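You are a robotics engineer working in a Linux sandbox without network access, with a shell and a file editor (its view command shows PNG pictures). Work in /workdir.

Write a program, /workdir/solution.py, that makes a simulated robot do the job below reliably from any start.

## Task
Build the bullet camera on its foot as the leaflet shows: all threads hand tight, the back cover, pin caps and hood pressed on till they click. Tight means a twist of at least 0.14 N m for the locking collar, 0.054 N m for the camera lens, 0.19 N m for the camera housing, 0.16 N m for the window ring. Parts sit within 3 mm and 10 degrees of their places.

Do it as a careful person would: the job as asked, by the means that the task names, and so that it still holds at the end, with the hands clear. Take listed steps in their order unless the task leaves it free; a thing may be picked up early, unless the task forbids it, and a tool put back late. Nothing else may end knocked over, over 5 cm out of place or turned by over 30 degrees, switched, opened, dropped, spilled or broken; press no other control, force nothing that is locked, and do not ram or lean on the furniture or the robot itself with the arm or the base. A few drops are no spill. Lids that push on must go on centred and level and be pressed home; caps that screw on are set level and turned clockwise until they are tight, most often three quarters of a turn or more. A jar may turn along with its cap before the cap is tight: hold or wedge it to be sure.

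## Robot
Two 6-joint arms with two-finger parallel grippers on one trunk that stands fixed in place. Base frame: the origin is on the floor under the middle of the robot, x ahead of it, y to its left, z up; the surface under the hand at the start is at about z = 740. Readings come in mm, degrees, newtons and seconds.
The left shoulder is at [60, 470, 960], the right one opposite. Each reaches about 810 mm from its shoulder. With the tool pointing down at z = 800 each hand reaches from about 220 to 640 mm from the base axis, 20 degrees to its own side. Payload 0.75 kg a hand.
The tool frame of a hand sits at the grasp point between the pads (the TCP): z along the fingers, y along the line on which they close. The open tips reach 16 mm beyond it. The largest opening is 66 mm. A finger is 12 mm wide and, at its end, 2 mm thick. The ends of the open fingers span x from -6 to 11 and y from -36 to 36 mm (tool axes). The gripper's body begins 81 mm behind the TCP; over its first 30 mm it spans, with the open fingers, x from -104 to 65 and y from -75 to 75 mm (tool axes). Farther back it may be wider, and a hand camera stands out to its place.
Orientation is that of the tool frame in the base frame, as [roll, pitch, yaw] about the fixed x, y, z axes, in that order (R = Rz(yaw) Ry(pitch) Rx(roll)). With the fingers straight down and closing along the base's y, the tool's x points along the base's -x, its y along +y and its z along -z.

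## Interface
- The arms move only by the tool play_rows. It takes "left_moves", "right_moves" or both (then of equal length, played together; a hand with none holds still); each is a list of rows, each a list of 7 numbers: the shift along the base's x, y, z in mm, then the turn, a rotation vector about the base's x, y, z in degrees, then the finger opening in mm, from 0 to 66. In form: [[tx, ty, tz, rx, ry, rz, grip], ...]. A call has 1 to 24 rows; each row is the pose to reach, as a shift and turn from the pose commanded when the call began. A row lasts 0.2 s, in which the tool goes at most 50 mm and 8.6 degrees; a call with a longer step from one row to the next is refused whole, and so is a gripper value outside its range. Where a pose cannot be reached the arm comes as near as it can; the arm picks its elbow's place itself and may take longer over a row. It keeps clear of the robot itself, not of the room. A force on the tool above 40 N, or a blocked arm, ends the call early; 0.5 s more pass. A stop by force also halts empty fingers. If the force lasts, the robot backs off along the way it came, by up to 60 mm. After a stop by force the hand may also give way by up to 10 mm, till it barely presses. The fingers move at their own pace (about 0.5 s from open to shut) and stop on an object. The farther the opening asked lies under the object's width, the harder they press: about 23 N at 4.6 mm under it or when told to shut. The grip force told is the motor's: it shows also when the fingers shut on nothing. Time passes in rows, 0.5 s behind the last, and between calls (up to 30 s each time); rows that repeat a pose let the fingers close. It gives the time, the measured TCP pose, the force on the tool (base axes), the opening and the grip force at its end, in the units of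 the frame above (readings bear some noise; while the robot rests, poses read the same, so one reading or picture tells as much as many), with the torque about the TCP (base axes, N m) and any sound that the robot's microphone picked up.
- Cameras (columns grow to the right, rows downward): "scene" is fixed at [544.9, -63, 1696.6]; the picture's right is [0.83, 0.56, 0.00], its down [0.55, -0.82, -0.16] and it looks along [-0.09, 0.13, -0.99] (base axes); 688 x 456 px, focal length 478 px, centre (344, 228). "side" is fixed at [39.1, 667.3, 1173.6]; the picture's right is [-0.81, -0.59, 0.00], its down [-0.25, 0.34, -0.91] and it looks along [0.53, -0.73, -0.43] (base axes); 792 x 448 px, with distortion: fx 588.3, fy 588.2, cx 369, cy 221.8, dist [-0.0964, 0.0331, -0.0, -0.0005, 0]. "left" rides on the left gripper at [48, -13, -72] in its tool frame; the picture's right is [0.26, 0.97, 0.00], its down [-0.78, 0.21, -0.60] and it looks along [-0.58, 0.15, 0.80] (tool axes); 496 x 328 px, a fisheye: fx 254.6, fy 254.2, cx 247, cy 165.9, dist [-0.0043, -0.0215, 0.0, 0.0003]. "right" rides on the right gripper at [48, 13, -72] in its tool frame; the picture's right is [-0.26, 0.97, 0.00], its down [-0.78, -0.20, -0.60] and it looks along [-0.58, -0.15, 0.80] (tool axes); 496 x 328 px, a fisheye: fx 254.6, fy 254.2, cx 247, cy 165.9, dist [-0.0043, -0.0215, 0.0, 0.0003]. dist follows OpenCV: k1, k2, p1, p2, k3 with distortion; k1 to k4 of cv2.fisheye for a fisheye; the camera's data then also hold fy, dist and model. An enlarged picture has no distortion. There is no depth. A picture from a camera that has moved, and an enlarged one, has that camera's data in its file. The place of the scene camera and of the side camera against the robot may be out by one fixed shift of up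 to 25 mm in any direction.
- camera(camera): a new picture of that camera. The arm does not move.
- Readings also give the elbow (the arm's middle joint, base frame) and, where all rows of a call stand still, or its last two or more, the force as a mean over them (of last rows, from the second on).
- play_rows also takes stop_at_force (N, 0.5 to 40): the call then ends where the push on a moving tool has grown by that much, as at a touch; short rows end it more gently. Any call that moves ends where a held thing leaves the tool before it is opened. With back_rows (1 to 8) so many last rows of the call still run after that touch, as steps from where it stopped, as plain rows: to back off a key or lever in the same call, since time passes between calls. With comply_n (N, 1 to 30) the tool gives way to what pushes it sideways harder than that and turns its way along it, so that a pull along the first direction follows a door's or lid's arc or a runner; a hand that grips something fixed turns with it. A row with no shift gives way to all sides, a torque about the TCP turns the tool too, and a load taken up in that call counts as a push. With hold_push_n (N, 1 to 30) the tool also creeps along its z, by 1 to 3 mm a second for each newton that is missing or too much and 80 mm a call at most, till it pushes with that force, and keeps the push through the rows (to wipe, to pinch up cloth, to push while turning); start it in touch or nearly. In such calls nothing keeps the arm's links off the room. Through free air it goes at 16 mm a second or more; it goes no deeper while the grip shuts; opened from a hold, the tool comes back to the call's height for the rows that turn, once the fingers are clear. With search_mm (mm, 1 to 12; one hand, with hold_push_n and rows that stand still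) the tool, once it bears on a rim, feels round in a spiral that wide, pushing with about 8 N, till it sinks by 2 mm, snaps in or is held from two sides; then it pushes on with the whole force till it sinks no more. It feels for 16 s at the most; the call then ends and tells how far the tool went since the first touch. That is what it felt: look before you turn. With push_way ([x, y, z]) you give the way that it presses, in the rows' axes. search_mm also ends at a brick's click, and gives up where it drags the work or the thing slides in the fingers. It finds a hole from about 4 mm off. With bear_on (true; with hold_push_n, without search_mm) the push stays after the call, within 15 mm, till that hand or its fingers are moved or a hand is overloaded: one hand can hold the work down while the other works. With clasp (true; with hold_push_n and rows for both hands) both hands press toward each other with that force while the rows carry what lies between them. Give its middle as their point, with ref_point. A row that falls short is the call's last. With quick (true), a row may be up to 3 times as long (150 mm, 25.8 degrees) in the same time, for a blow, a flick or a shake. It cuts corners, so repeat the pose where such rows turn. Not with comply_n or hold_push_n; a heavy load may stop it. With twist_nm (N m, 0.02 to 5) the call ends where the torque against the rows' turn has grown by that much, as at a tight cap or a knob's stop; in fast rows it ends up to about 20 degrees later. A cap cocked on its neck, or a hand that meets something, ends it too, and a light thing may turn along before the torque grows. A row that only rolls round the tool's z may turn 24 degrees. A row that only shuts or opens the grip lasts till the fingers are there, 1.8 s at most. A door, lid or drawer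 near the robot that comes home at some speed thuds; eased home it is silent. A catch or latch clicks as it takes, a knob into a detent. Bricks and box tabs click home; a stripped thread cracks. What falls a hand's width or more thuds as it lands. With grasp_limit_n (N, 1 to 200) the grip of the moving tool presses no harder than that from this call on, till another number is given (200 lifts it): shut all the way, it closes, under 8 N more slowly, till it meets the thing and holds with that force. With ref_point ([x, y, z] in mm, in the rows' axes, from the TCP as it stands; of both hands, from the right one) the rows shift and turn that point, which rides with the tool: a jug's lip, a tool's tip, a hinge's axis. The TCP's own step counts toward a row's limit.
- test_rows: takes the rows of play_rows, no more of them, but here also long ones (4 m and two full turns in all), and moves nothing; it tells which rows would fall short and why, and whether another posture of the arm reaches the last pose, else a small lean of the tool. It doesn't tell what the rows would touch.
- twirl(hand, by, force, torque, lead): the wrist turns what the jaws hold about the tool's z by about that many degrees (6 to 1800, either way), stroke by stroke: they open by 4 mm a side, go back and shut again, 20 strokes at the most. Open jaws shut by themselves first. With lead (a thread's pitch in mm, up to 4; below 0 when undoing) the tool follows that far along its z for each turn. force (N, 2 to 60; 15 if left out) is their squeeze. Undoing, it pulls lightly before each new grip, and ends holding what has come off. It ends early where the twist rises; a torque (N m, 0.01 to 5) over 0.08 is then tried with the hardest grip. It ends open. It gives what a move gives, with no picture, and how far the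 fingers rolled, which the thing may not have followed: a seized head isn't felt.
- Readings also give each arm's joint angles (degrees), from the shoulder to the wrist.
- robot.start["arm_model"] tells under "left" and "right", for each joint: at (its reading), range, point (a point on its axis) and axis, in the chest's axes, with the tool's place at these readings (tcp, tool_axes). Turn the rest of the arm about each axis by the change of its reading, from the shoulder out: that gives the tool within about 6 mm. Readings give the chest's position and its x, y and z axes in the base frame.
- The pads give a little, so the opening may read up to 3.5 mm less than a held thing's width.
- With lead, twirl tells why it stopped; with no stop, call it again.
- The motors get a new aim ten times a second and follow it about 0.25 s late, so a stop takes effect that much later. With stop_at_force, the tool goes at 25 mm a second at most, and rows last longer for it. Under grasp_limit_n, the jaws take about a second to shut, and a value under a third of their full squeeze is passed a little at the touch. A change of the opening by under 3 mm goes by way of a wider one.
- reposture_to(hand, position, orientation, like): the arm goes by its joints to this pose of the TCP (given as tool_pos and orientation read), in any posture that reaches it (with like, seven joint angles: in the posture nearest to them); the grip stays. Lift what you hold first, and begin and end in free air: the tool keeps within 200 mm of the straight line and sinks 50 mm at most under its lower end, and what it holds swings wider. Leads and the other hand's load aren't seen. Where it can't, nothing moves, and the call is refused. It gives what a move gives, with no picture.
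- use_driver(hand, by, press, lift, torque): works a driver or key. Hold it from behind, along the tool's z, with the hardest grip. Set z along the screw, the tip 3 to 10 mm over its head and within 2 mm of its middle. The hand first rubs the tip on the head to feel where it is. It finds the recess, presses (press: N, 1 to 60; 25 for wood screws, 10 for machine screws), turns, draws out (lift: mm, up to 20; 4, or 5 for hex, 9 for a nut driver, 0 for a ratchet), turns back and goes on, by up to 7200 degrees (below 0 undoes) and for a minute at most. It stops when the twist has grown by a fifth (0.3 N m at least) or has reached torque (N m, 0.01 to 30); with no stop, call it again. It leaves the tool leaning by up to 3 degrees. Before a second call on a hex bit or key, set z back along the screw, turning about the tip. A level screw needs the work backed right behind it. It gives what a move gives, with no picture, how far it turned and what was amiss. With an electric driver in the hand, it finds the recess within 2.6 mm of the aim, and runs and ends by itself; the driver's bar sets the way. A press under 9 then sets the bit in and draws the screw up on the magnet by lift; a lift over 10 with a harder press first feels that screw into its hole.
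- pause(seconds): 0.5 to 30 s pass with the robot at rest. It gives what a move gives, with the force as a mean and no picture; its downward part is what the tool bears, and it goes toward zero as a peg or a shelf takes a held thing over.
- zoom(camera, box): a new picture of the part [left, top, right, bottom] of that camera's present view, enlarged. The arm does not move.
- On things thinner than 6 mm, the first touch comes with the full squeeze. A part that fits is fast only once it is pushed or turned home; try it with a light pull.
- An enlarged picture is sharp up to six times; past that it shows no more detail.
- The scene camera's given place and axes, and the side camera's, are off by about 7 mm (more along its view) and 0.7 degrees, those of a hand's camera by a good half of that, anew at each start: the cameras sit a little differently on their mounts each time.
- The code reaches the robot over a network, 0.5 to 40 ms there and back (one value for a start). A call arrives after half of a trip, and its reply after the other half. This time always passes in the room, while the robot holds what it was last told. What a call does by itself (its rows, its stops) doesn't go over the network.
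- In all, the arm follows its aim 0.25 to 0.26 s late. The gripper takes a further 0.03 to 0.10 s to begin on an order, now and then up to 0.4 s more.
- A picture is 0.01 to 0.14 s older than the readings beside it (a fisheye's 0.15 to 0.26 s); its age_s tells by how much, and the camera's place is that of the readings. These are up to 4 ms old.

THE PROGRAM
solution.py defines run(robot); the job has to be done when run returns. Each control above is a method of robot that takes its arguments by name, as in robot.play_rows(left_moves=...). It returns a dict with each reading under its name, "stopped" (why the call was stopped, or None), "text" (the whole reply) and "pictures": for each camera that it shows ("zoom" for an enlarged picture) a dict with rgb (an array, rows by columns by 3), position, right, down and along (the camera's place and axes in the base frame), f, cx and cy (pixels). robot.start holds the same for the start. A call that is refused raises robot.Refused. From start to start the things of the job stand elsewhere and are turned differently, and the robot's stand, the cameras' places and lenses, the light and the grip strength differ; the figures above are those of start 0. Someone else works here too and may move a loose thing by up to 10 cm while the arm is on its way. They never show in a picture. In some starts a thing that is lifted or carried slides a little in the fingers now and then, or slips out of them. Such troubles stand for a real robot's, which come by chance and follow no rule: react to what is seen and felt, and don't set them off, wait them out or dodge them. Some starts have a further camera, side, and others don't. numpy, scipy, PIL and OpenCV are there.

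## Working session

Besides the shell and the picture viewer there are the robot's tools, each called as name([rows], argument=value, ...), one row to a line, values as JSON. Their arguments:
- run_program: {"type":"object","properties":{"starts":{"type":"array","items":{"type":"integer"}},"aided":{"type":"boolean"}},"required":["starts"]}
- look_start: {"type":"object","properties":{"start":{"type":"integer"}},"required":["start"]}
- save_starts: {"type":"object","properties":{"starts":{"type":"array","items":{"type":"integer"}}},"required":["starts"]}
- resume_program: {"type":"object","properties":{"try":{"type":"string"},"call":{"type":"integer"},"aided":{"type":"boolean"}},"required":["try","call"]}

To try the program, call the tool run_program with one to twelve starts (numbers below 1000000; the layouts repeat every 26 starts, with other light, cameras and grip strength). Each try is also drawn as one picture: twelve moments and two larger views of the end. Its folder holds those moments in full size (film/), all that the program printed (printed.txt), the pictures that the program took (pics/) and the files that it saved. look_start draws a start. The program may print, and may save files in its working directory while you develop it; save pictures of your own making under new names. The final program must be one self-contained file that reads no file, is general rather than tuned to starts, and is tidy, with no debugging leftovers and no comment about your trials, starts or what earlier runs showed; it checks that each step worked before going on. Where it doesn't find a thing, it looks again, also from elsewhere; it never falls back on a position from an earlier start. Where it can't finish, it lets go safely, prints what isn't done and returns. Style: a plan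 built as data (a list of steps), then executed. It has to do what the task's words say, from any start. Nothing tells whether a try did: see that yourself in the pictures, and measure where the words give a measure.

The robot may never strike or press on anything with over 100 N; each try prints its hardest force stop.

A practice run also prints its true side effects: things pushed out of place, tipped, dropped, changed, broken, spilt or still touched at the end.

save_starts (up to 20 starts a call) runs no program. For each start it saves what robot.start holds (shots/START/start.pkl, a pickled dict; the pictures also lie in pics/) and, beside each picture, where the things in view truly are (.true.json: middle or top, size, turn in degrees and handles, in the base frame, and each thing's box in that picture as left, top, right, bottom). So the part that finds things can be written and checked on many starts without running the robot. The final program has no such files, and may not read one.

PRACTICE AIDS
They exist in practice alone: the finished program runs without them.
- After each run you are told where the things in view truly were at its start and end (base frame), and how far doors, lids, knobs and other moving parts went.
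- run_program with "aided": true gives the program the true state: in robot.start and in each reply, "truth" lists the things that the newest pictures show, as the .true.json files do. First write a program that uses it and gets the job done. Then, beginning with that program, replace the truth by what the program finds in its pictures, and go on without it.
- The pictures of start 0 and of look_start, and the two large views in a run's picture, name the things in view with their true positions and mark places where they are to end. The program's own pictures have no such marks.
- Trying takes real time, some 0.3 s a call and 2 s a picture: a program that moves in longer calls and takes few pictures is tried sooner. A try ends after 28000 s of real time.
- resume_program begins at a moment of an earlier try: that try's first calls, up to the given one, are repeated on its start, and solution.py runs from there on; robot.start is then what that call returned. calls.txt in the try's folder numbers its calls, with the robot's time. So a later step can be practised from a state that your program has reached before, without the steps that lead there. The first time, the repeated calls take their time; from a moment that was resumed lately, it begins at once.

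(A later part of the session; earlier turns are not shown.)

View /tmp/a.png

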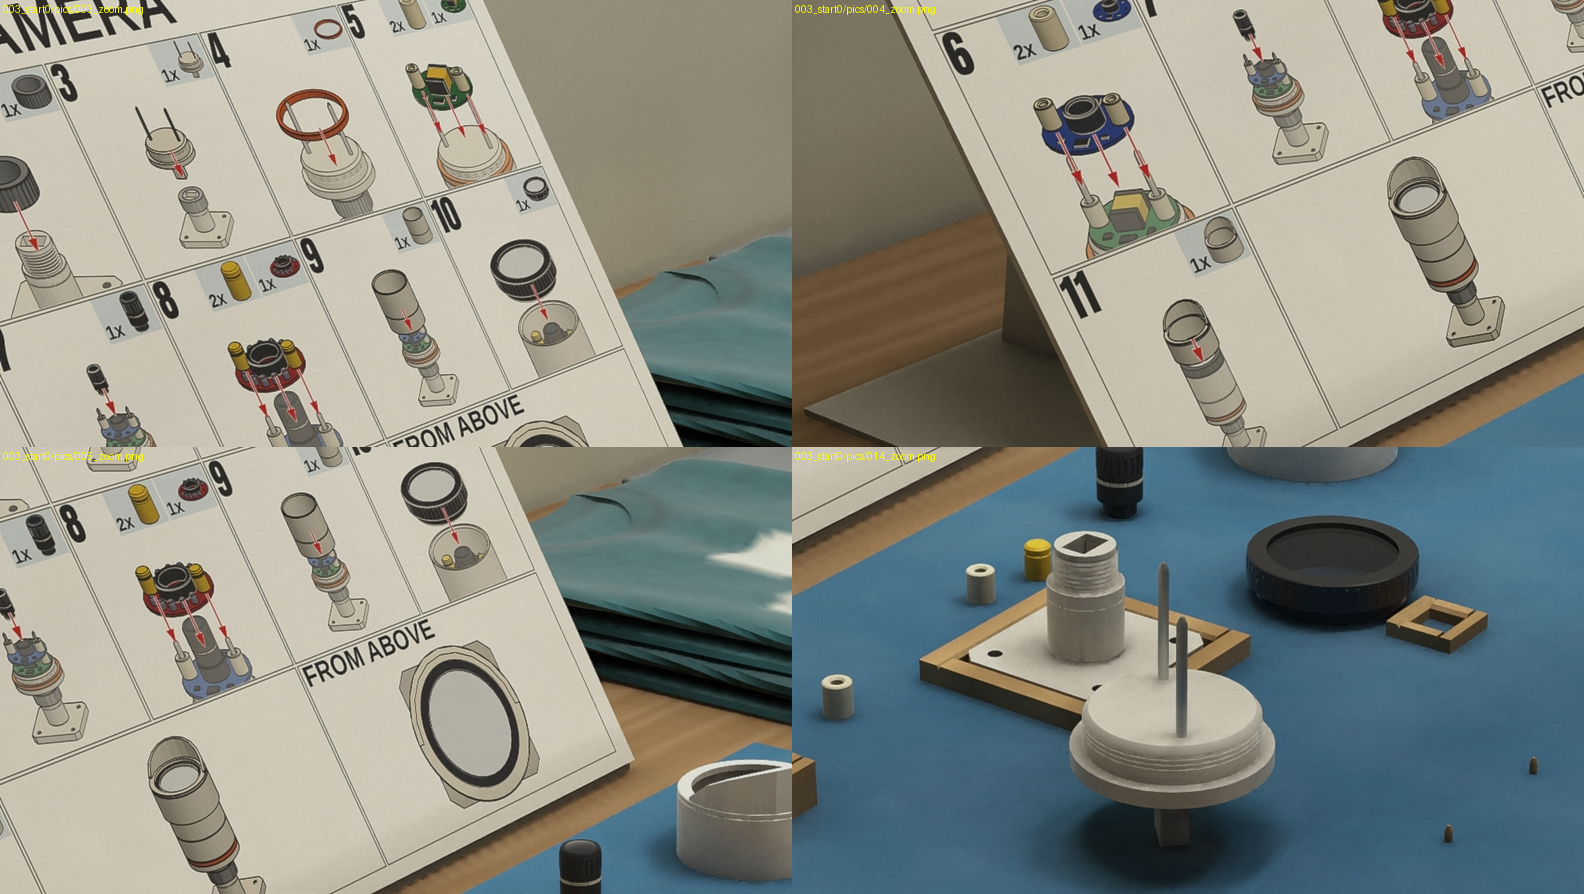

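View /tmp/b.png

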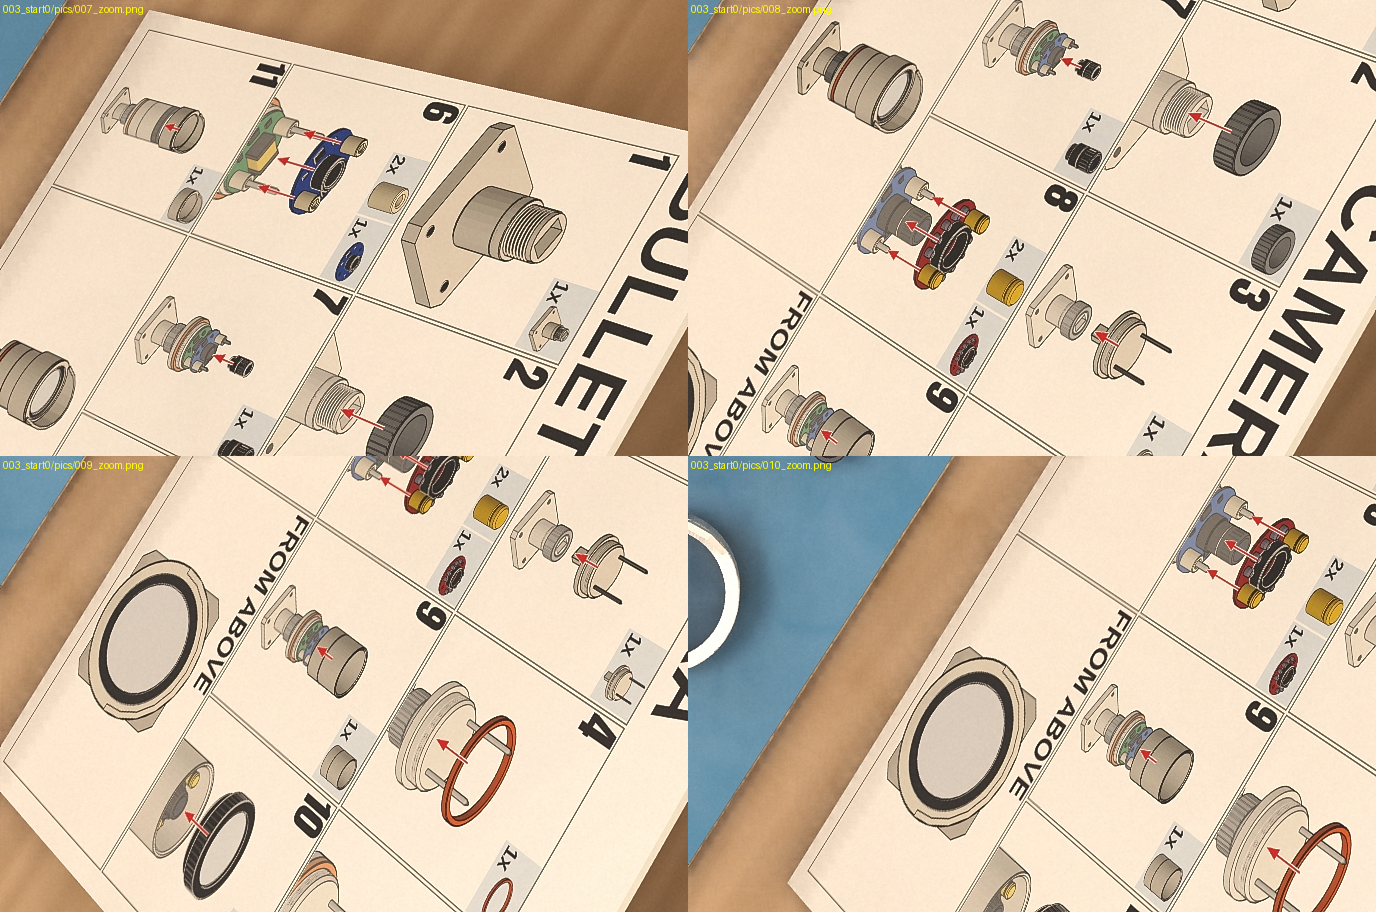

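View /tmp/c.png

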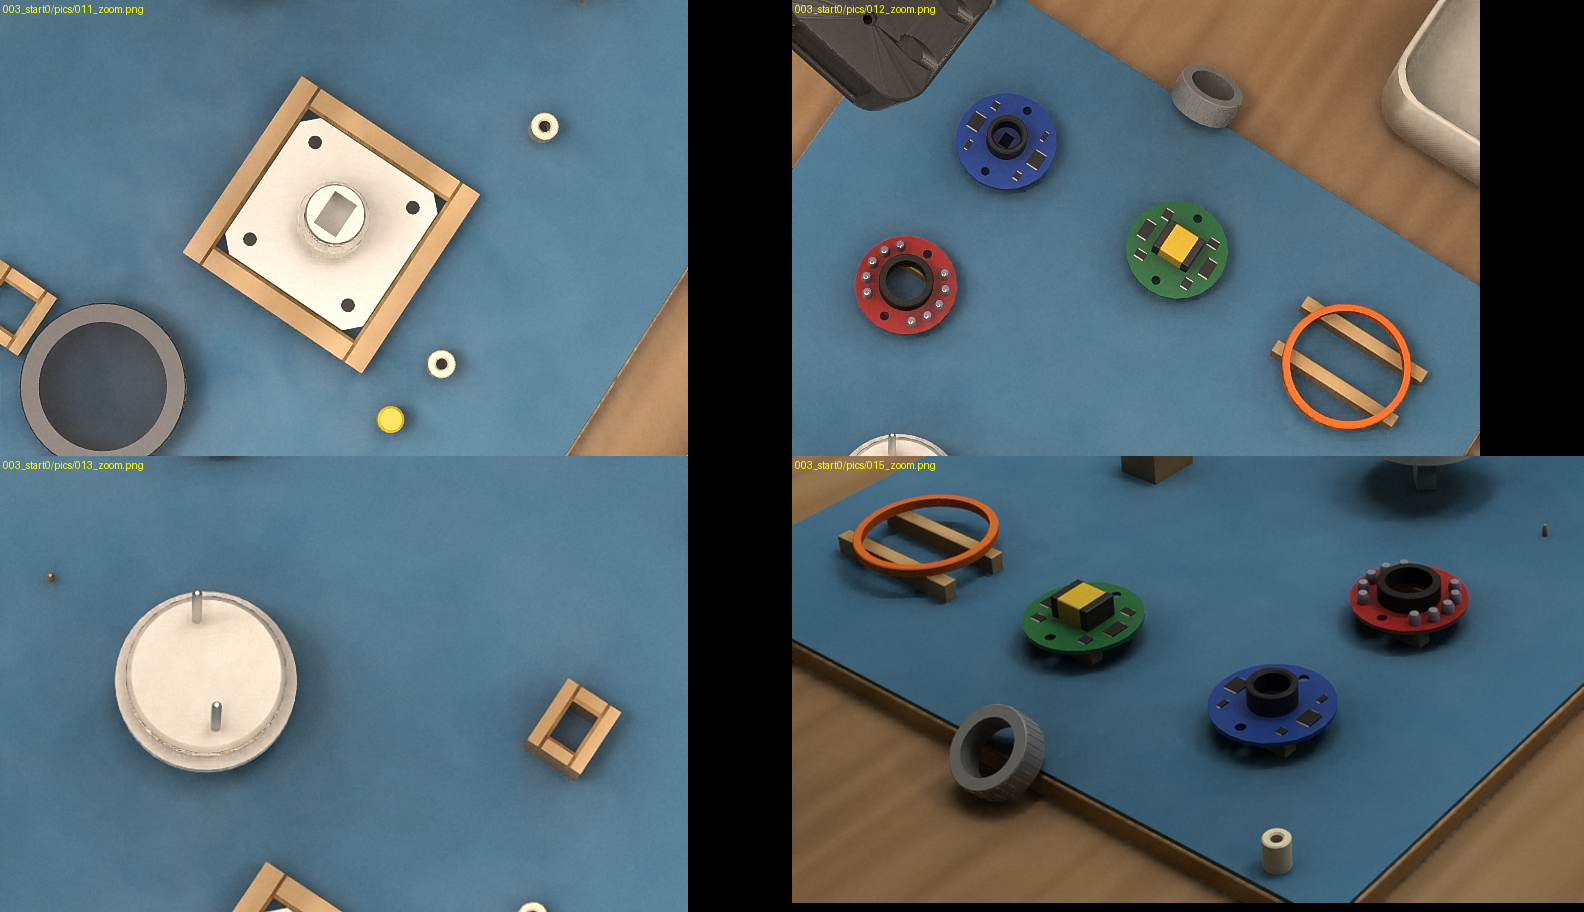

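```bash
cd /workdir; cat > dev/m1.py <<'E'
import pickle,sys,numpy as np
from PIL import Image,ImageDraw
cam=sys.argv[1]; ss=eval(sys.argv[2]); sc=float(sys.argv[3]); cols=int(sys.argv[4])
ims=[]
for s in ss:
    st=pickle.load(open(f'shots/{s}/start.pkl','rb'))
    i=Image.fromarray(st['pictures'][cam]['rgb']); i=i.resize((int(i.width*sc),int(i.height*sc)),Image.LANCZOS)
    ImageDraw.Draw(i).text((3,3),str(s),fill=(255,255,0)); ims.append(i)
w,h=ims[0].size
M=Image.new('RGB',(w*cols,h*((len(ims)+cols-1)//cols)))
for k,i in enumerate(ims): M.paste(i,((k%cols)*w,(k//cols)*h))
M.save(sys.argv[5])
E
python3 dev/m1.py scene "range(1,26)" 0.55 5 /tmp/a.png; python3 dev/m1.py left "range(1,26)" 0.7 5 /tmp/b.png
```

```text
(no output)
```

View /tmp/a.png

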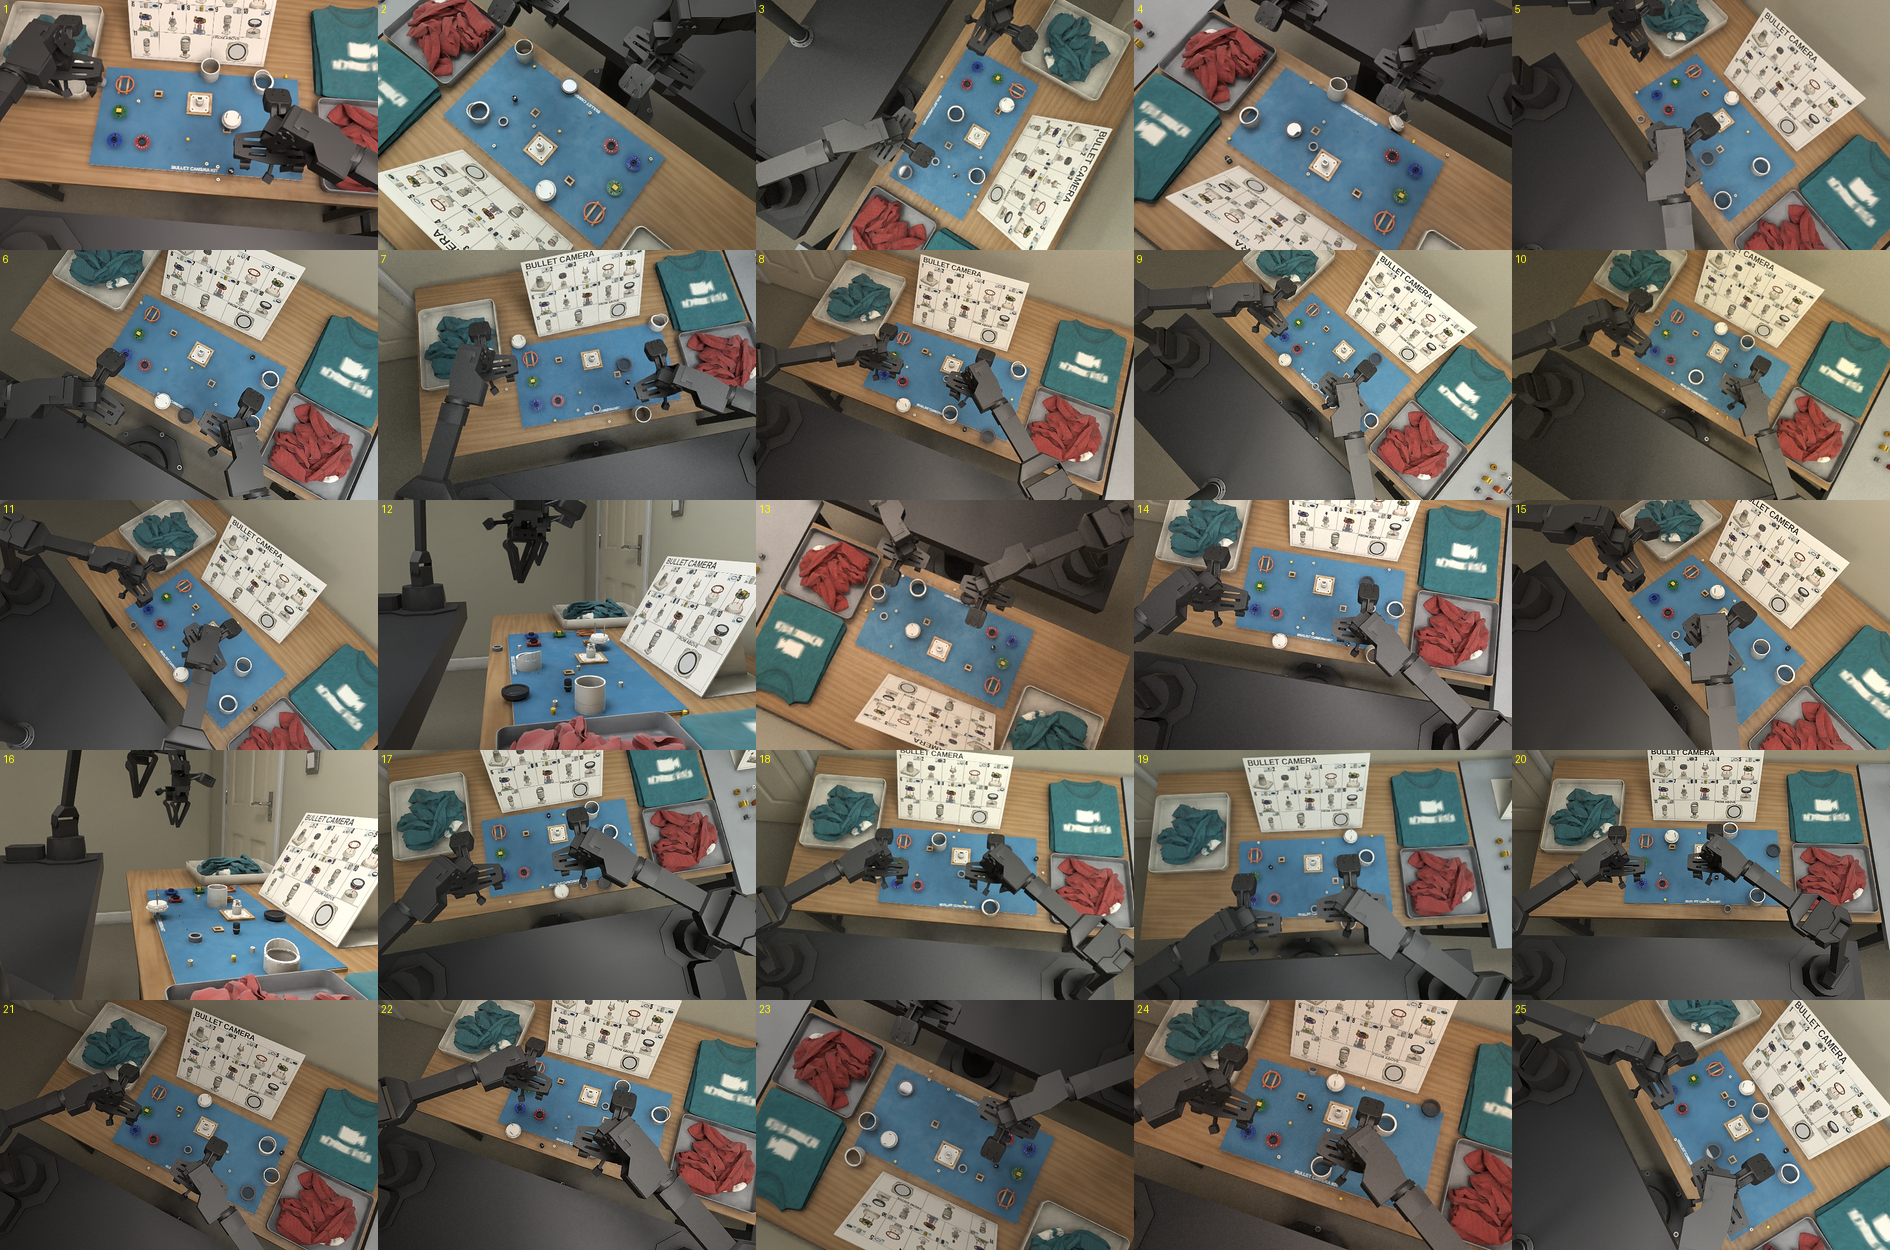

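View /tmp/b.png

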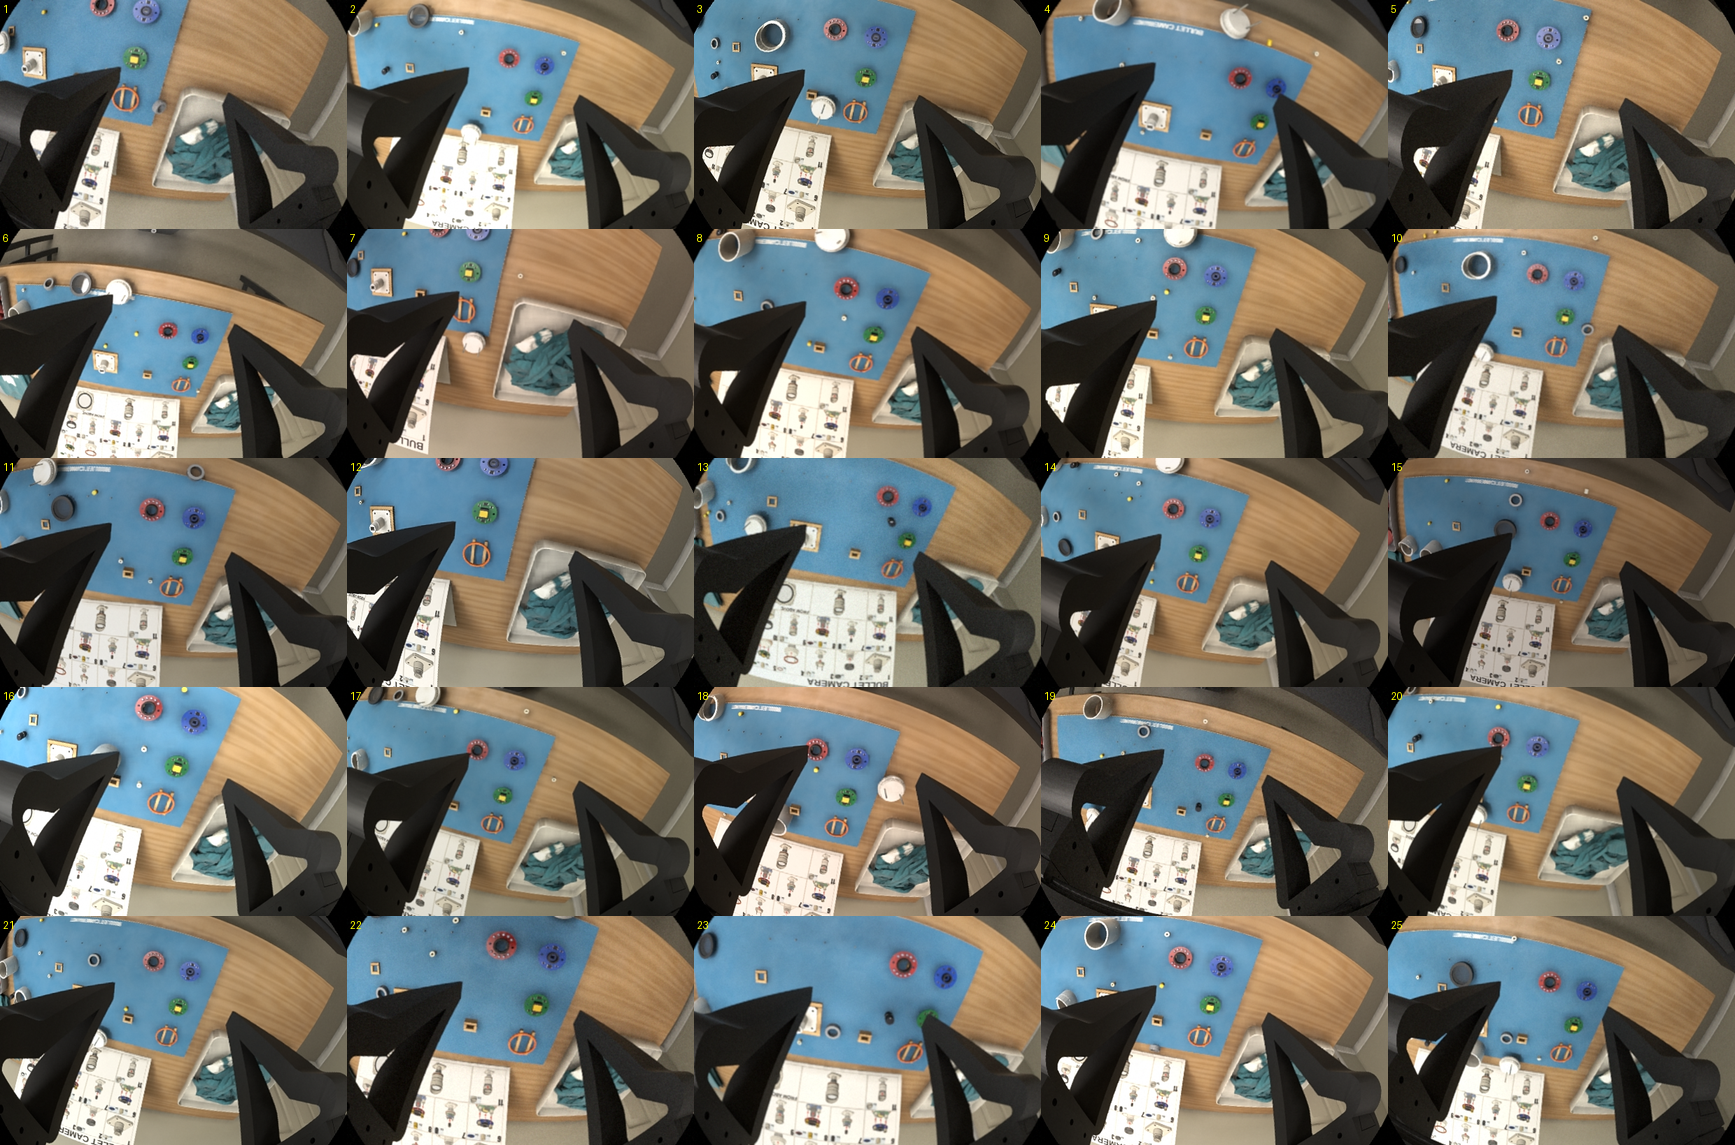

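```bash
cd /workdir; cat > solution.py <<'E'
import time, os, numpy as np
from scipy.spatial.transform import Rotation as Rot
def run(robot):
    print(os.getcwd(), os.listdir('.'), os.cpu_count())
    print([m for m in dir(robot) if not m.startswith('_')])
    def show(tag,r,h='right'):
        print(tag,'t',r.get('time'),r[h+'_tool_pos'],r[h+'_orientation'],r[h+'_force'],r[h+'_moment'],r[h+'_grip_width'],r['stopped'],list(r['pictures']),'wall %.2f'%(time.time()-t0))
    t0=time.time()
    r=robot.play_rows(right_moves=[[0,0,-40*k,0,0,0,66] for k in range(1,5)])
    print(r['text']); print({k:v for k,v in r.items() if k not in('text','pictures','truth')})
    show('down',r)
    r=robot.pause(seconds=1); show('pause',r)
    print(r['text'])
    for ax in range(3):
        for d in [1,1,1,1,1,1,1,1,-1,-1,-1,-1,-1,-1,-1,-1]:
            row=[0]*6+[66]; row[ax]=d
            r=robot.play_rows(right_moves=[row]); show(f'ax{ax} {d}',r)
    r=robot.camera(camera='right'); print(r['text'], r.keys(), time.time()-t0)
    r=robot.zoom(camera='right',box=[150,50,350,182]); print(r['text'], r.keys(), time.time()-t0)
    print({k:(v if k!='rgb' else v.shape) for k,v in r['pictures']['zoom'].items()})
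    r=robot.test_rows(right_moves=[[500,0,0,0,0,0,66]]); print(r)
E
```

```text
(no output)
```

run_program(starts=[26], aided=true)

```text
start 26: the program ran to its end; ended at 37 s after 53 calls; force stops 0; side effects: none; picture: runs/004_start26/film.png
truly, at the start (base frame, mm): sealing ring middle [575.0, 251.0, 760.0], turned -90.0 degrees; power board middle [485.0, 255.0, 763.0], turned -90.0 degrees; sensor board middle [395.0, 255.0, 763.0], turned -90.0 degrees; infrared board middle [395.0, 175.0, 762.0], turned -90.0 degrees; short spacer middle [321.0, 106.0, 755.0], turned 12.0 degrees; short spacer middle [349.0, 309.0, 755.0], turned -35.0 degrees; short spacer middle [572.0, 88.0, 755.0], turned -71.0 degrees; short spacer middle [587.0, 1.0, 755.0], turned -150.0 degrees; locking collar middle [457.0, 325.0, 754.0], turned -105.0 degrees; back cover middle [448.0, 90.0, 788.0], turned -46.0 degrees; camera lens middle [592.0, -82.0, 763.0], turned 124.0 degrees; pin cap middle [395.0, -297.0, 746.0], turned 66.0 degrees; pin cap middle [583.0, -24.0, 756.0], turned -91.0 degrees; camera housing middle [293.0, 36.0, 772.0], turned 152.0 degrees; window ring middle [497.0, -69.0, 758.0], turned -18.0 degrees; sun hood middle [569.0, -169.0, 773.0], turned 66.0 degrees
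truly, at the end (base frame, mm): sealing ring middle [575.0, 251.0, 760.0], turned -90.0 degrees; power board middle [485.0, 255.0, 763.0], turned -90.0 degrees; sensor board middle [395.0, 255.0, 763.0], turned -90.0 degrees; infrared board middle [395.0, 175.0, 762.0], turned -90.0 degrees; short spacer middle [321.0, 106.0, 755.0], turned 12.0 degrees; short spacer middle [349.0, 309.0, 755.0], turned -35.0 degrees; short spacer middle [572.0, 88.0, 755.0], turned -71.0 degrees; short spacer middle [587.0, 1.0, 755.0], turned -150.0 degrees; locking collar middle [457.0, 325.0, 754.0], turned -105.0 degrees; back cover middle [448.0, 90.0, 788.0], turned -46.0 degrees; camera lens middle [592.0, -82.0, 763.0], turned 124.0 degrees; pin cap middle [395.0, -297.0, 746.0], turned 66.0 degrees; pin cap middle [583.0, -24.0, 756.0], turned -91.0 degrees; camera housing middle [293.0, 36.0, 772.0], turned 152.0 degrees; window ring middle [497.0, -69.0, 758.0], turned -18.0 degrees; sun hood middle [569.0, -169.0, 773.0], turned 66.0 degrees
.0 mm and 0.0 degrees; no clear posture reaches the last pose from here)', 'right hand would fall short': 'row 1 (row 1: the arm is stretched; short by 332.0 mm and 0.0 degrees; no clear posture reaches the last pose from here)', 'truth': [{'name': 'sealing ring', 'centre': [575.0, 251.0, 760.0], 'size': [56.0, 56.0, 4.0], 'yaw': -90.0, 'tilt': 0, 'foot_top_z': [758.0, 762.0]}, {'name': 'power board', 'centre': [485.0, 255.0, 763.0], 'size': [45.0, 45.0, 10.0], 'yaw': -90.0, 'tilt': 0, 'foot_top_z': [758.0, 768.0]}, {'name': 'sensor board', 'centre': [395.0, 255.0, 763.0], 'size': [45.0, 45.0, 10.0], 'yaw': -90.0, 'tilt': 0, 'foot_top_z': [758.0, 768.0]}, {'name': 'infrared board', 'centre': [395.0, 175.0, 762.0], 'size': [45.0, 45.0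, 9.0], 'yaw': -90.0, 'tilt': 0, 'foot_top_z': [758.0, 767.0]}, {'name': 'short spacer', 'centre': [321.0, 106.0, 755.0], 'size': [9.0, 9.0, 11.0], 'yaw': 12.0, 'tilt': 0, 'foot_top_z': [750.0, 761.0]}, {'name': 'short spacer', 'centre': [349.0, 309.0, 755.0], 'size': [9.0, 9.0, 11.0], 'yaw': -35.0, 'tilt': 0, 'foot_top_z': [750.0, 761.0]}, {'name': 'short spacer', 'centre': [572.0, 88.0, 755.0], 'size': [9.0, 9.0, 11.0], 'yaw': -71.0, 'tilt': 0, 'foot_top_z': [750.0, 761.0]}, {'name': 'short spacer', 'centre': [587.0, 1.0, 755.0], 'size': [9.0, 9.0, 11.0], 'yaw': -150.0, 'tilt': 0, 'foot_top_z': [750.0, 761.0]}, {'name': 'locking collar', 'centre': [457.0, 325.0, 754.0], 'size': [30.0, 30.0, 12.0], 'yaw': -105.0, 'tilt': 39, 'foot_top_z': [738.0, 770.0]}, {'name': 'back cover', 'centre': [448.0, 90.0, 788.0], 'size': [56.0, 56.0, 76.0], 'yaw': -46.0, 'tilt': 0, 'foot_top_z': [750.0, 826.0]}, {'name': 'camera lens', 'centre': [592.0, -82.0, 763.0], 'size': [16.0, 16.0, 26.0], 'yaw': 124.0, 'tilt': 0, 'foot_top_z': [750.0, 776.0]}, {'name': 'pin cap', 'centre': [395.0, -297.0, 746.0], 'size': [9.0, 9.0, 12.0], 'yaw': 66.0, 'tilt': 0, 'foot_top_z': [740.0, 752.0]}, {'name': 'pin cap', 'centre': [583.0, -24.0, 756.0], 'size': [9.0, 9.0, 12.0], 'yaw': -91.0, 'tilt': 0, 'foot_top_z': [750.0, 762.0]}, {'name': 'camera housing', 'centre': [293.0, 36.0, 772.0], 'size': [56.0, 56.0, 54.0], 'yaw': 152.0, 'tilt': 12, 'foot_top_z': [738.0, 806.0]}, {'name': 'window ring', 'centre': [497.0, -69.0, 758.0], 'size': [56.0, 56.0, 16.0], 'yaw': -18.0, 'tilt': 0, 'foot_top_z': [750.0, 766.0]}, {'name': 'sun hood', 'centre': [569.0, -169.0, 773.0], 'size': [62.0, 62.0, 47.0], 'yaw': 66.0, 'tilt': 0, 'foot_top_z': [750.0, 797.0]}], 'pictures': {}}
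```

```bash
cd /workdir; cut -c1-600 runs/004_start26/printed.txt; ls runs/004_start26/pics
```

```text
/workdir/runs/004_start26 ['.link', 'solution.py', 'printed.txt', 'pics'] 2
['Refused', 'start']
time: 1.4
left_tool_pos: [367.4, 199.0, 1022.1]
left_orientation: [179.1, -1.0, 179.9]
left_force: [-2.9, 2.8, -1.2]
left_moment: [-0.12, -0.02, -0.04]
left_grip_width: 65.9
left_gripper_force: 0.0
left_joint angles: [41.4, 10.9, 0.0, 83.2, 0.0, 87.3, 41.2]
left_elbow: [145.9, 394.0, 1242.8]
right_tool_pos: [340.2, -84.2, 877.9]
right_orientation: [-179.7, -0.5, -179.5]
right_force: [-0.1, 1.5, 3.4]
right_moment: [-0.07, -0.05, -0.08]
right_grip_width: 65.9
right_gripper_force: 0.1
right_joint angles: [53.9, 29.8, 0.0, 82.3, 0.3, 68.4, 53.3]
right_elbow: [178.1, -308.0, 1191.0]
right joints allow a turn about the tool's z of: [120.0, -220.0]
chest position: [-0.1, -0.0, 960.0]
chest axes: [[1.0, 0.0, 0.0], [0.0, 1.0, 0.0], [0.0, 0.0, 1.0]]
{'stopped': None, 'time': 1.4, 'left_tool_pos': [367.4, 199.0, 1022.1], 'left_orientation': [179.1, -1.0, 179.9], 'left_force': [-2.9, 2.8, -1.2], 'left_moment': [-0.12, -0.02, -0.04], 'left_grip_width': 65.9, 'left_gripper_force': 0.0, 'left_joint angles': [41.4, 10.9, 0.0, 83.2, 0.0, 87.3, 41.2], 'left_elbow': [145.9, 394.0, 1242.8], 'right_tool_pos': [340.2, -84.2, 877.9], 'right_orientation': [-179.7, -0.5, -179.5], 'right_force': [-0.1, 1.5, 3.4], 'right_moment': [-0.07, -0.05, -0.08], 'right_grip_width': 65.9, 'right_gripper_force': 0.1, 'right_joint angles': [53.9, 29.8, 0.0, 82.3, 0.3,
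down t 1.4 [340.2, -84.2, 877.9] [-179.7, -0.5, -179.5] [-0.1, 1.5, 3.4] [-0.07, -0.05, -0.08] 65.9 None [] wall 1.12
pause t 2.9 [340.3, -84.2, 877.0] [-179.8, -0.4, -179.5] [-0.8, 1.9, 3.3] [-0.13, 0.03, -0.1] 65.9 None [] wall 2.06
time: 2.9
left_tool_pos: [367.5, 199.0, 1022.1]
left_orientation: [179.1, -1.0, 179.9]
left_force: [-2.4, 1.8, -2.0]
left_mean force: [-2.8, 2.91, -1.61]
left_moment: [-0.11, -0.03, -0.02]
left_grip_width: 65.9
left_gripper_force: 0.0
left_joint angles: [41.4, 10.9, 0.0, 83.2, 0.0, 87.3, 41.2]
left_elbow: [145.9, 394.0, 1242.8]
right_tool_pos: [340.3, -84.2, 877.0]
right_orientation: [-179.8, -0.4, -179.5]
right_force: [-0.8, 1.9, 3.3]
right_mean force: [0.07, 1.08, 3.24]
right_moment: [-0.13, 0.03, -0.1]
right_grip_width: 65.9
right_gripper_force: 0.2
right_joint angles: [53.9, 29.9, 0.0, 82.4, 0.3, 68.2, 53.2]
right_elbow: [178.1, -308.0, 1191.0]
chest position: [-0.1, -0.0, 960.0]
chest axes: [[1.0, 0.0, 0.0], [0.0, 1.0, 0.0], [0.0, 0.0, 1.0]]
ax0 1 t 3.6 [340.5, -84.1, 876.3] [-179.7, -0.4, -179.5] [-0.9, 0.1, 3.7] [-0.15, 0.03, -0.1] 65.9 None [] wall 2.67
ax0 1 t 4.3 [340.9, -84.9, 874.8] [-179.6, -0.6, -179.5] [-3.8, -4.7, 2.3] [0.02, -0.09, -0.1] 65.9 None [] wall 3.20
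ax0 1 t 5.0 [341.1, -85.2, 873.5] [-179.5, -0.7, -179.5] [-5.5, -6.0, 1.2] [0.06, -0.14, -0.07] 65.9 None [] wall 3.71
ax0 1 t 5.7 [341.2, -85.7, 871.9] [-179.3, -0.8, -179.5] [-7.0, -8.1, 0.4] [0.07, -0.1, -0.08] 65.9 None [] wall 4.15
ax0 1 t 6.4 [342.8, -85.6, 872.4] [-179.3, -0.8, -179.5] [-7.3, -8.2, 0.3] [0.05, -0.1, -0.07] 65.9 None [] wall 5.06
ax0 1 t 7.1 [343.5, -85.1, 872.0] [-179.3, -0.8, -179.4] [-7.5, -8.8, 0.1] [0.06, -0.11, -0.11] 65.9 None [] wall 5.46
ax0 1 t 7.8 [345.1, -85.0, 872.0] [-179.3, -0.8, -179.5] [-6.8, -8.6, 0.5] [0.06, -0.14, -0.08] 65.9 None [] wall 5.86
ax0 1 t 8.6 [346.5, -85.8, 871.9] [-179.4, -0.8, -179.5] [-6.9, -7.7, -0.3] [0.04, -0.11, -0.08] 65.9 None [] wall 6.29
ax0 -1 t 9.3 [346.6, -85.8, 872.0] [-179.4, -0.8, -179.5] [-6.1, -7.8, 0.0] [0.04, -0.06, -0.06] 65.9 None [] wall 6.76
ax0 -1 t 10.0 [346.7, -85.8, 871.9] [-179.4, -0.8, -179.5] [-0.9, -1.3, 2.2] [-0.11, 0.01, 0.01] 65.9 None [] wall 7.26
ax0 -1 t 10.7 [346.7, -85.7, 871.9] [-179.4, -0.8, -179.5] [-0.5, -0.3, 1.4] [-0.15, 0.02, 0.05] 65.9 None [] wall 7.72
ax0 -1 t 11.4 [346.8, -85.5, 871.7] [-179.5, -0.7, -179.5] [3.1, 2.6, 1.9] [-0.11, 0.04, 0.12] 65.9 None [] wall 8.15
ax0 -1 t 12.1 [346.7, -85.6, 871.6] [-179.4, -0.7, -179.5] [2.1, 2.7, 1.5] [-0.13, 0.01, 0.11] 65.9 None [] wall 8.99
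ax0 -1 t 12.8 [345.3, -85.6, 870.2] [-179.3, -0.8, -179.5] [4.3, 4.3, 1.1] [-0.11, 0.05, 0.12] 65.9 None [] wall 9.40
ax0 -1 t 13.5 [345.1, -85.6, 870.1] [-179.3, -0.8, -179.5] [4.0, 4.4, 1.5] [-0.11, 0.04, 0.13] 65.9 None [] wall 9.83
ax0 -1 t 14.2 [343.6, -85.5, 869.4] [-179.2, -0.9, -179.5] [4.1, 6.5, 0.7] [-0.1, 0.09, 0.1] 65.9 None [] wall 10.33
ax1 1 t 15.0 [343.1, -85.9, 869.0] [-179.2, -0.9, -179.5] [2.0, 1.8, 0.1] [0.0, -0.08, 0.13] 65.9 None [] wall 10.74
ax1 1 t 15.7 [341.8, -84.9, 868.8] [-179.2, -0.9, -179.5] [-0.1, -1.7, -1.0] [0.1, -0.14, 0.12] 65.9 None [] wall 11.28
ax1 1 t 16.4 [341.1, -85.2, 869.0] [-179.1, -1.0, -179.5] [-3.4, -6.4, -1.1] [0.1, -0.09, 0.12] 65.9 None [] wall 11.87
ax1 1 t 17.1 [341.0, -84.3, 869.5] [-179.1, -0.9, -179.5] [-4.8, -8.4, -0.8] [0.09, -0.07, 0.13] 65.9 None [] wall 12.31
ax1 1 t 17.8 [341.3, -83.3, 870.4] [-179.2, -0.9, -179.5] [-4.9, -8.9, 0.1] [0.07, -0.13, 0.11] 65.9 None [] wall 12.89
ax1 1 t 18.5 [340.3, -81.9, 871.3] [-179.4, -0.8, -179.5] [-6.2, -8.9, 0.0] [0.09, -0.1, 0.13] 65.9 None [] wall 13.34
ax1 1 t 19.2 [340.9, -80.5, 871.4] [-179.4, -0.8, -179.5] [-6.3, -9.4, -0.1] [0.08, -0.12, 0.14] 65.9 None [] wall 13.69
ax1 1 t 19.9 [340.9, -80.2, 871.4] [-179.4, -0.8, -179.5] [-5.9, -8.9, 0.3] [0.08, -0.1, 0.13] 65.9 None [] wall 14.24
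ax1 -1 t 20.6 [341.0, -80.1, 871.4] [-179.4, -0.8, -179.5] [-3.0, -6.6, -0.4] [-0.01, -0.05, 0.07] 65.9 None [] wall 14.74
ax1 -1 t 21.4 [341.0, -80.1, 871.4] [-179.4, -0.8, -179.5] [-2.8, -5.8, 0.6] [0.01, -0.03, 0.08] 65.9 None [] wall 15.27
ax1 -1 t 22.1 [341.0, -80.0, 871.4] [-179.4, -0.8, -179.5] [-0.5, -1.4, 0.3] [0.01, -0.05, 0.06] 65.9 None [] wall 15.83
ax1 -1 t 22.8 [340.9, -80.1, 871.3] [-179.4, -0.8, -179.5] [1.6, 2.6, 1.3] [-0.12, 0.02, -0.01] 65.9 None [] wall 16.40
ax1 -1 t 23.5 [340.4, -80.6, 870.2] [-179.3, -0.8, -179.5] [3.2, 5.9, 0.5] [-0.11, 0.03, -0.06] 65.9 None [] wall 17.27
ax1 -1 t 24.2 [339.9, -81.8, 868.6] [-179.2, -0.9, -179.5] [4.7, 6.8, 0.5] [-0.2, 0.06, 0.0] 65.9 None [] wall 17.71
ax1 -1 t 24.9 [339.1, -83.0, 867.0] [-179.0, -1.0, -179.5] [5.4, 7.6, 0.3] [-0.07, 0.06, -0.08] 65.9 None [] wall 18.13
ax1 -1 t 25.6 [338.8, -83.5, 866.6] [-178.9, -1.1, -179.5] [4.9, 8.5, -0.7] [-0.14, 0.05, -0.07] 65.9 None [] wall 18.51
ax2 1 t 26.3 [338.7, -84.4, 865.7] [-178.9, -1.2, -179.5] [6.3, 9.6, -1.2] [0.02, -0.04, -0.14] 65.9 None [] wall 18.96
ax2 1 t 27.1 [338.5, -84.7, 865.8] [-178.8, -1.2, -179.5] [3.4, 7.5, -3.3] [0.08, -0.09, -0.09] 65.9 None [] wall 19.35
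ax2 1 t 27.8 [338.5, -85.1, 865.9] [-178.7, -1.3, -179.5] [2.5, 5.4, -3.6] [0.08, -0.1, -0.11] 65.9 None [] wall 19.90
ax2 1 t 28.5 [338.6, -85.8, 865.8] [-178.6, -1.4, -179.5] [3.3, 6.9, -4.5] [0.09, -0.09, -0.05] 65.9 None [] wall 20.58
ax2 1 t 29.2 [338.0, -86.4, 866.2] [-178.4, -1.5, -179.5] [1.2, 3.6, -4.1] [0.11, -0.06, -0.09] 65.9 None [] wall 21.43
ax2 1 t 29.9 [338.0, -86.4, 866.4] [-178.4, -1.5, -179.5] [0.7, 2.0, -4.5] [0.08, -0.09, -0.03] 65.9 None [] wall 21.91
ax2 1 t 30.6 [337.5, -87.2, 866.7] [-178.2, -1.6, -179.6] [0.2, 1.2, -5.5] [0.06, -0.08, -0.04] 65.9 None [] wall 22.44
ax2 1 t 31.3 [337.7, -87.1, 868.2] [-178.3, -1.6, -179.6] [2.5, 2.7, -4.9] [0.1, -0.1, -0.06] 65.9 None [] wall 22.90
ax2 -1 t 32.1 [337.7, -86.9, 868.8] [-178.3, -1.6, -179.6] [0.7, 1.8, -4.4] [-0.01, -0.04, -0.02] 65.9 None [] wall 23.47
ax2 -1 t 32.8 [338.0, -86.5, 868.9] [-178.4, -1.5, -179.6] [3.4, 3.7, -2.3] [-0.13, 0.04, -0.07] 65.9 None [] wall 23.92
ax2 -1 t 33.5 [338.3, -86.2, 869.1] [-178.5, -1.4, -179.6] [1.7, 1.6, -1.8] [-0.08, 0.05, -0.06] 65.9 None [] wall 24.37
ax2 -1 t 34.3 [338.9, -85.7, 869.3] [-178.7, -1.3, -179.6] [3.3, 5.2, -1.5] [-0.1, 0.02, -0.05] 65.9 None [] wall 25.28
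ax2 -1 t 35.0 [339.2, -85.2, 869.4] [-178.8, -1.2, -179.6] [3.8, 6.5, -1.6] [-0.11, 0.05, -0.04] 65.9 None [] wall 25.70
ax2 -1 t 35.7 [339.5, -85.1, 869.3] [-178.9, -1.1, -179.6] [1.6, 3.3, -0.2] [-0.09, 0.06, -0.05] 65.9 None [] wall 26.16
ax2 -1 t 36.4 [339.7, -84.8, 869.3] [-179.0, -1.1, -179.6] [2.1, 3.1, 0.3] [-0.11, 0.05, -0.05] 65.9 None [] wall 26.59
ax2 -1 t 37.1 [340.1, -84.0, 869.2] [-179.2, -0.9, -179.5] [4.0, 6.6, 1.2] [-0.14, 0.05, -0.1] 65.9 None [] wall 26.99
taken dict_keys(['stopped', 'text', 'taken', 'truth', 'pictures']) 28.66080617904663
2.16 times; it has an f, cx and cy of its own dict_keys(['stopped', 'text', '2.16 times; it has an f, cx and cy of its own', 'truth', 'pictures']) 29.592269897460938
{'position': array([293. , -69.9, 942. ]), 'right': array([ 0.2488,  0.9684, -0.0186]), 'down': array([ 0.7874, -0.1912,  0.586 ]), 'along': array([ 0.5639, -0.1605, -0.8101]), 'f': 549.9, 'cx': 239.4, 'cy': 373.8, 'age_s': 0.229, 'rgb': (496, 496, 3)}
{'stopped': None, 'text': 'right hand would fall short: row 1 (row 1: the arm is stretched; short by 332.0 mm and 0.0 degrees; no clear posture reaches the last pose from here)', 'right hand would fall short': 'row 1 (row 1: the arm is stretched; short by 332.0 mm and 0.0 degrees; no clear posture reaches the last pose from here)', 'truth': [{'name': 'sealing ring', 'centre': [575.0, 251.0, 760.0], 'size': [56.0, 56.0, 4.0], 'yaw': -90.0, 'tilt': 0, 'foot_top_z': [758.0, 762.0]}, {'name': 'power board', 'centre': [485.0, 255.0, 763.0], 'size': [45.0, 45.0, 10.0], 'yaw': -90.0, 'tilt': 0, 'foot
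000_left.json
000_left.png
000_right.json
000_right.png
000_scene.json
000_scene.png
000_side.json
000_side.png
057_right.json
057_right.png
058_zoom.json
058_zoom.png
```

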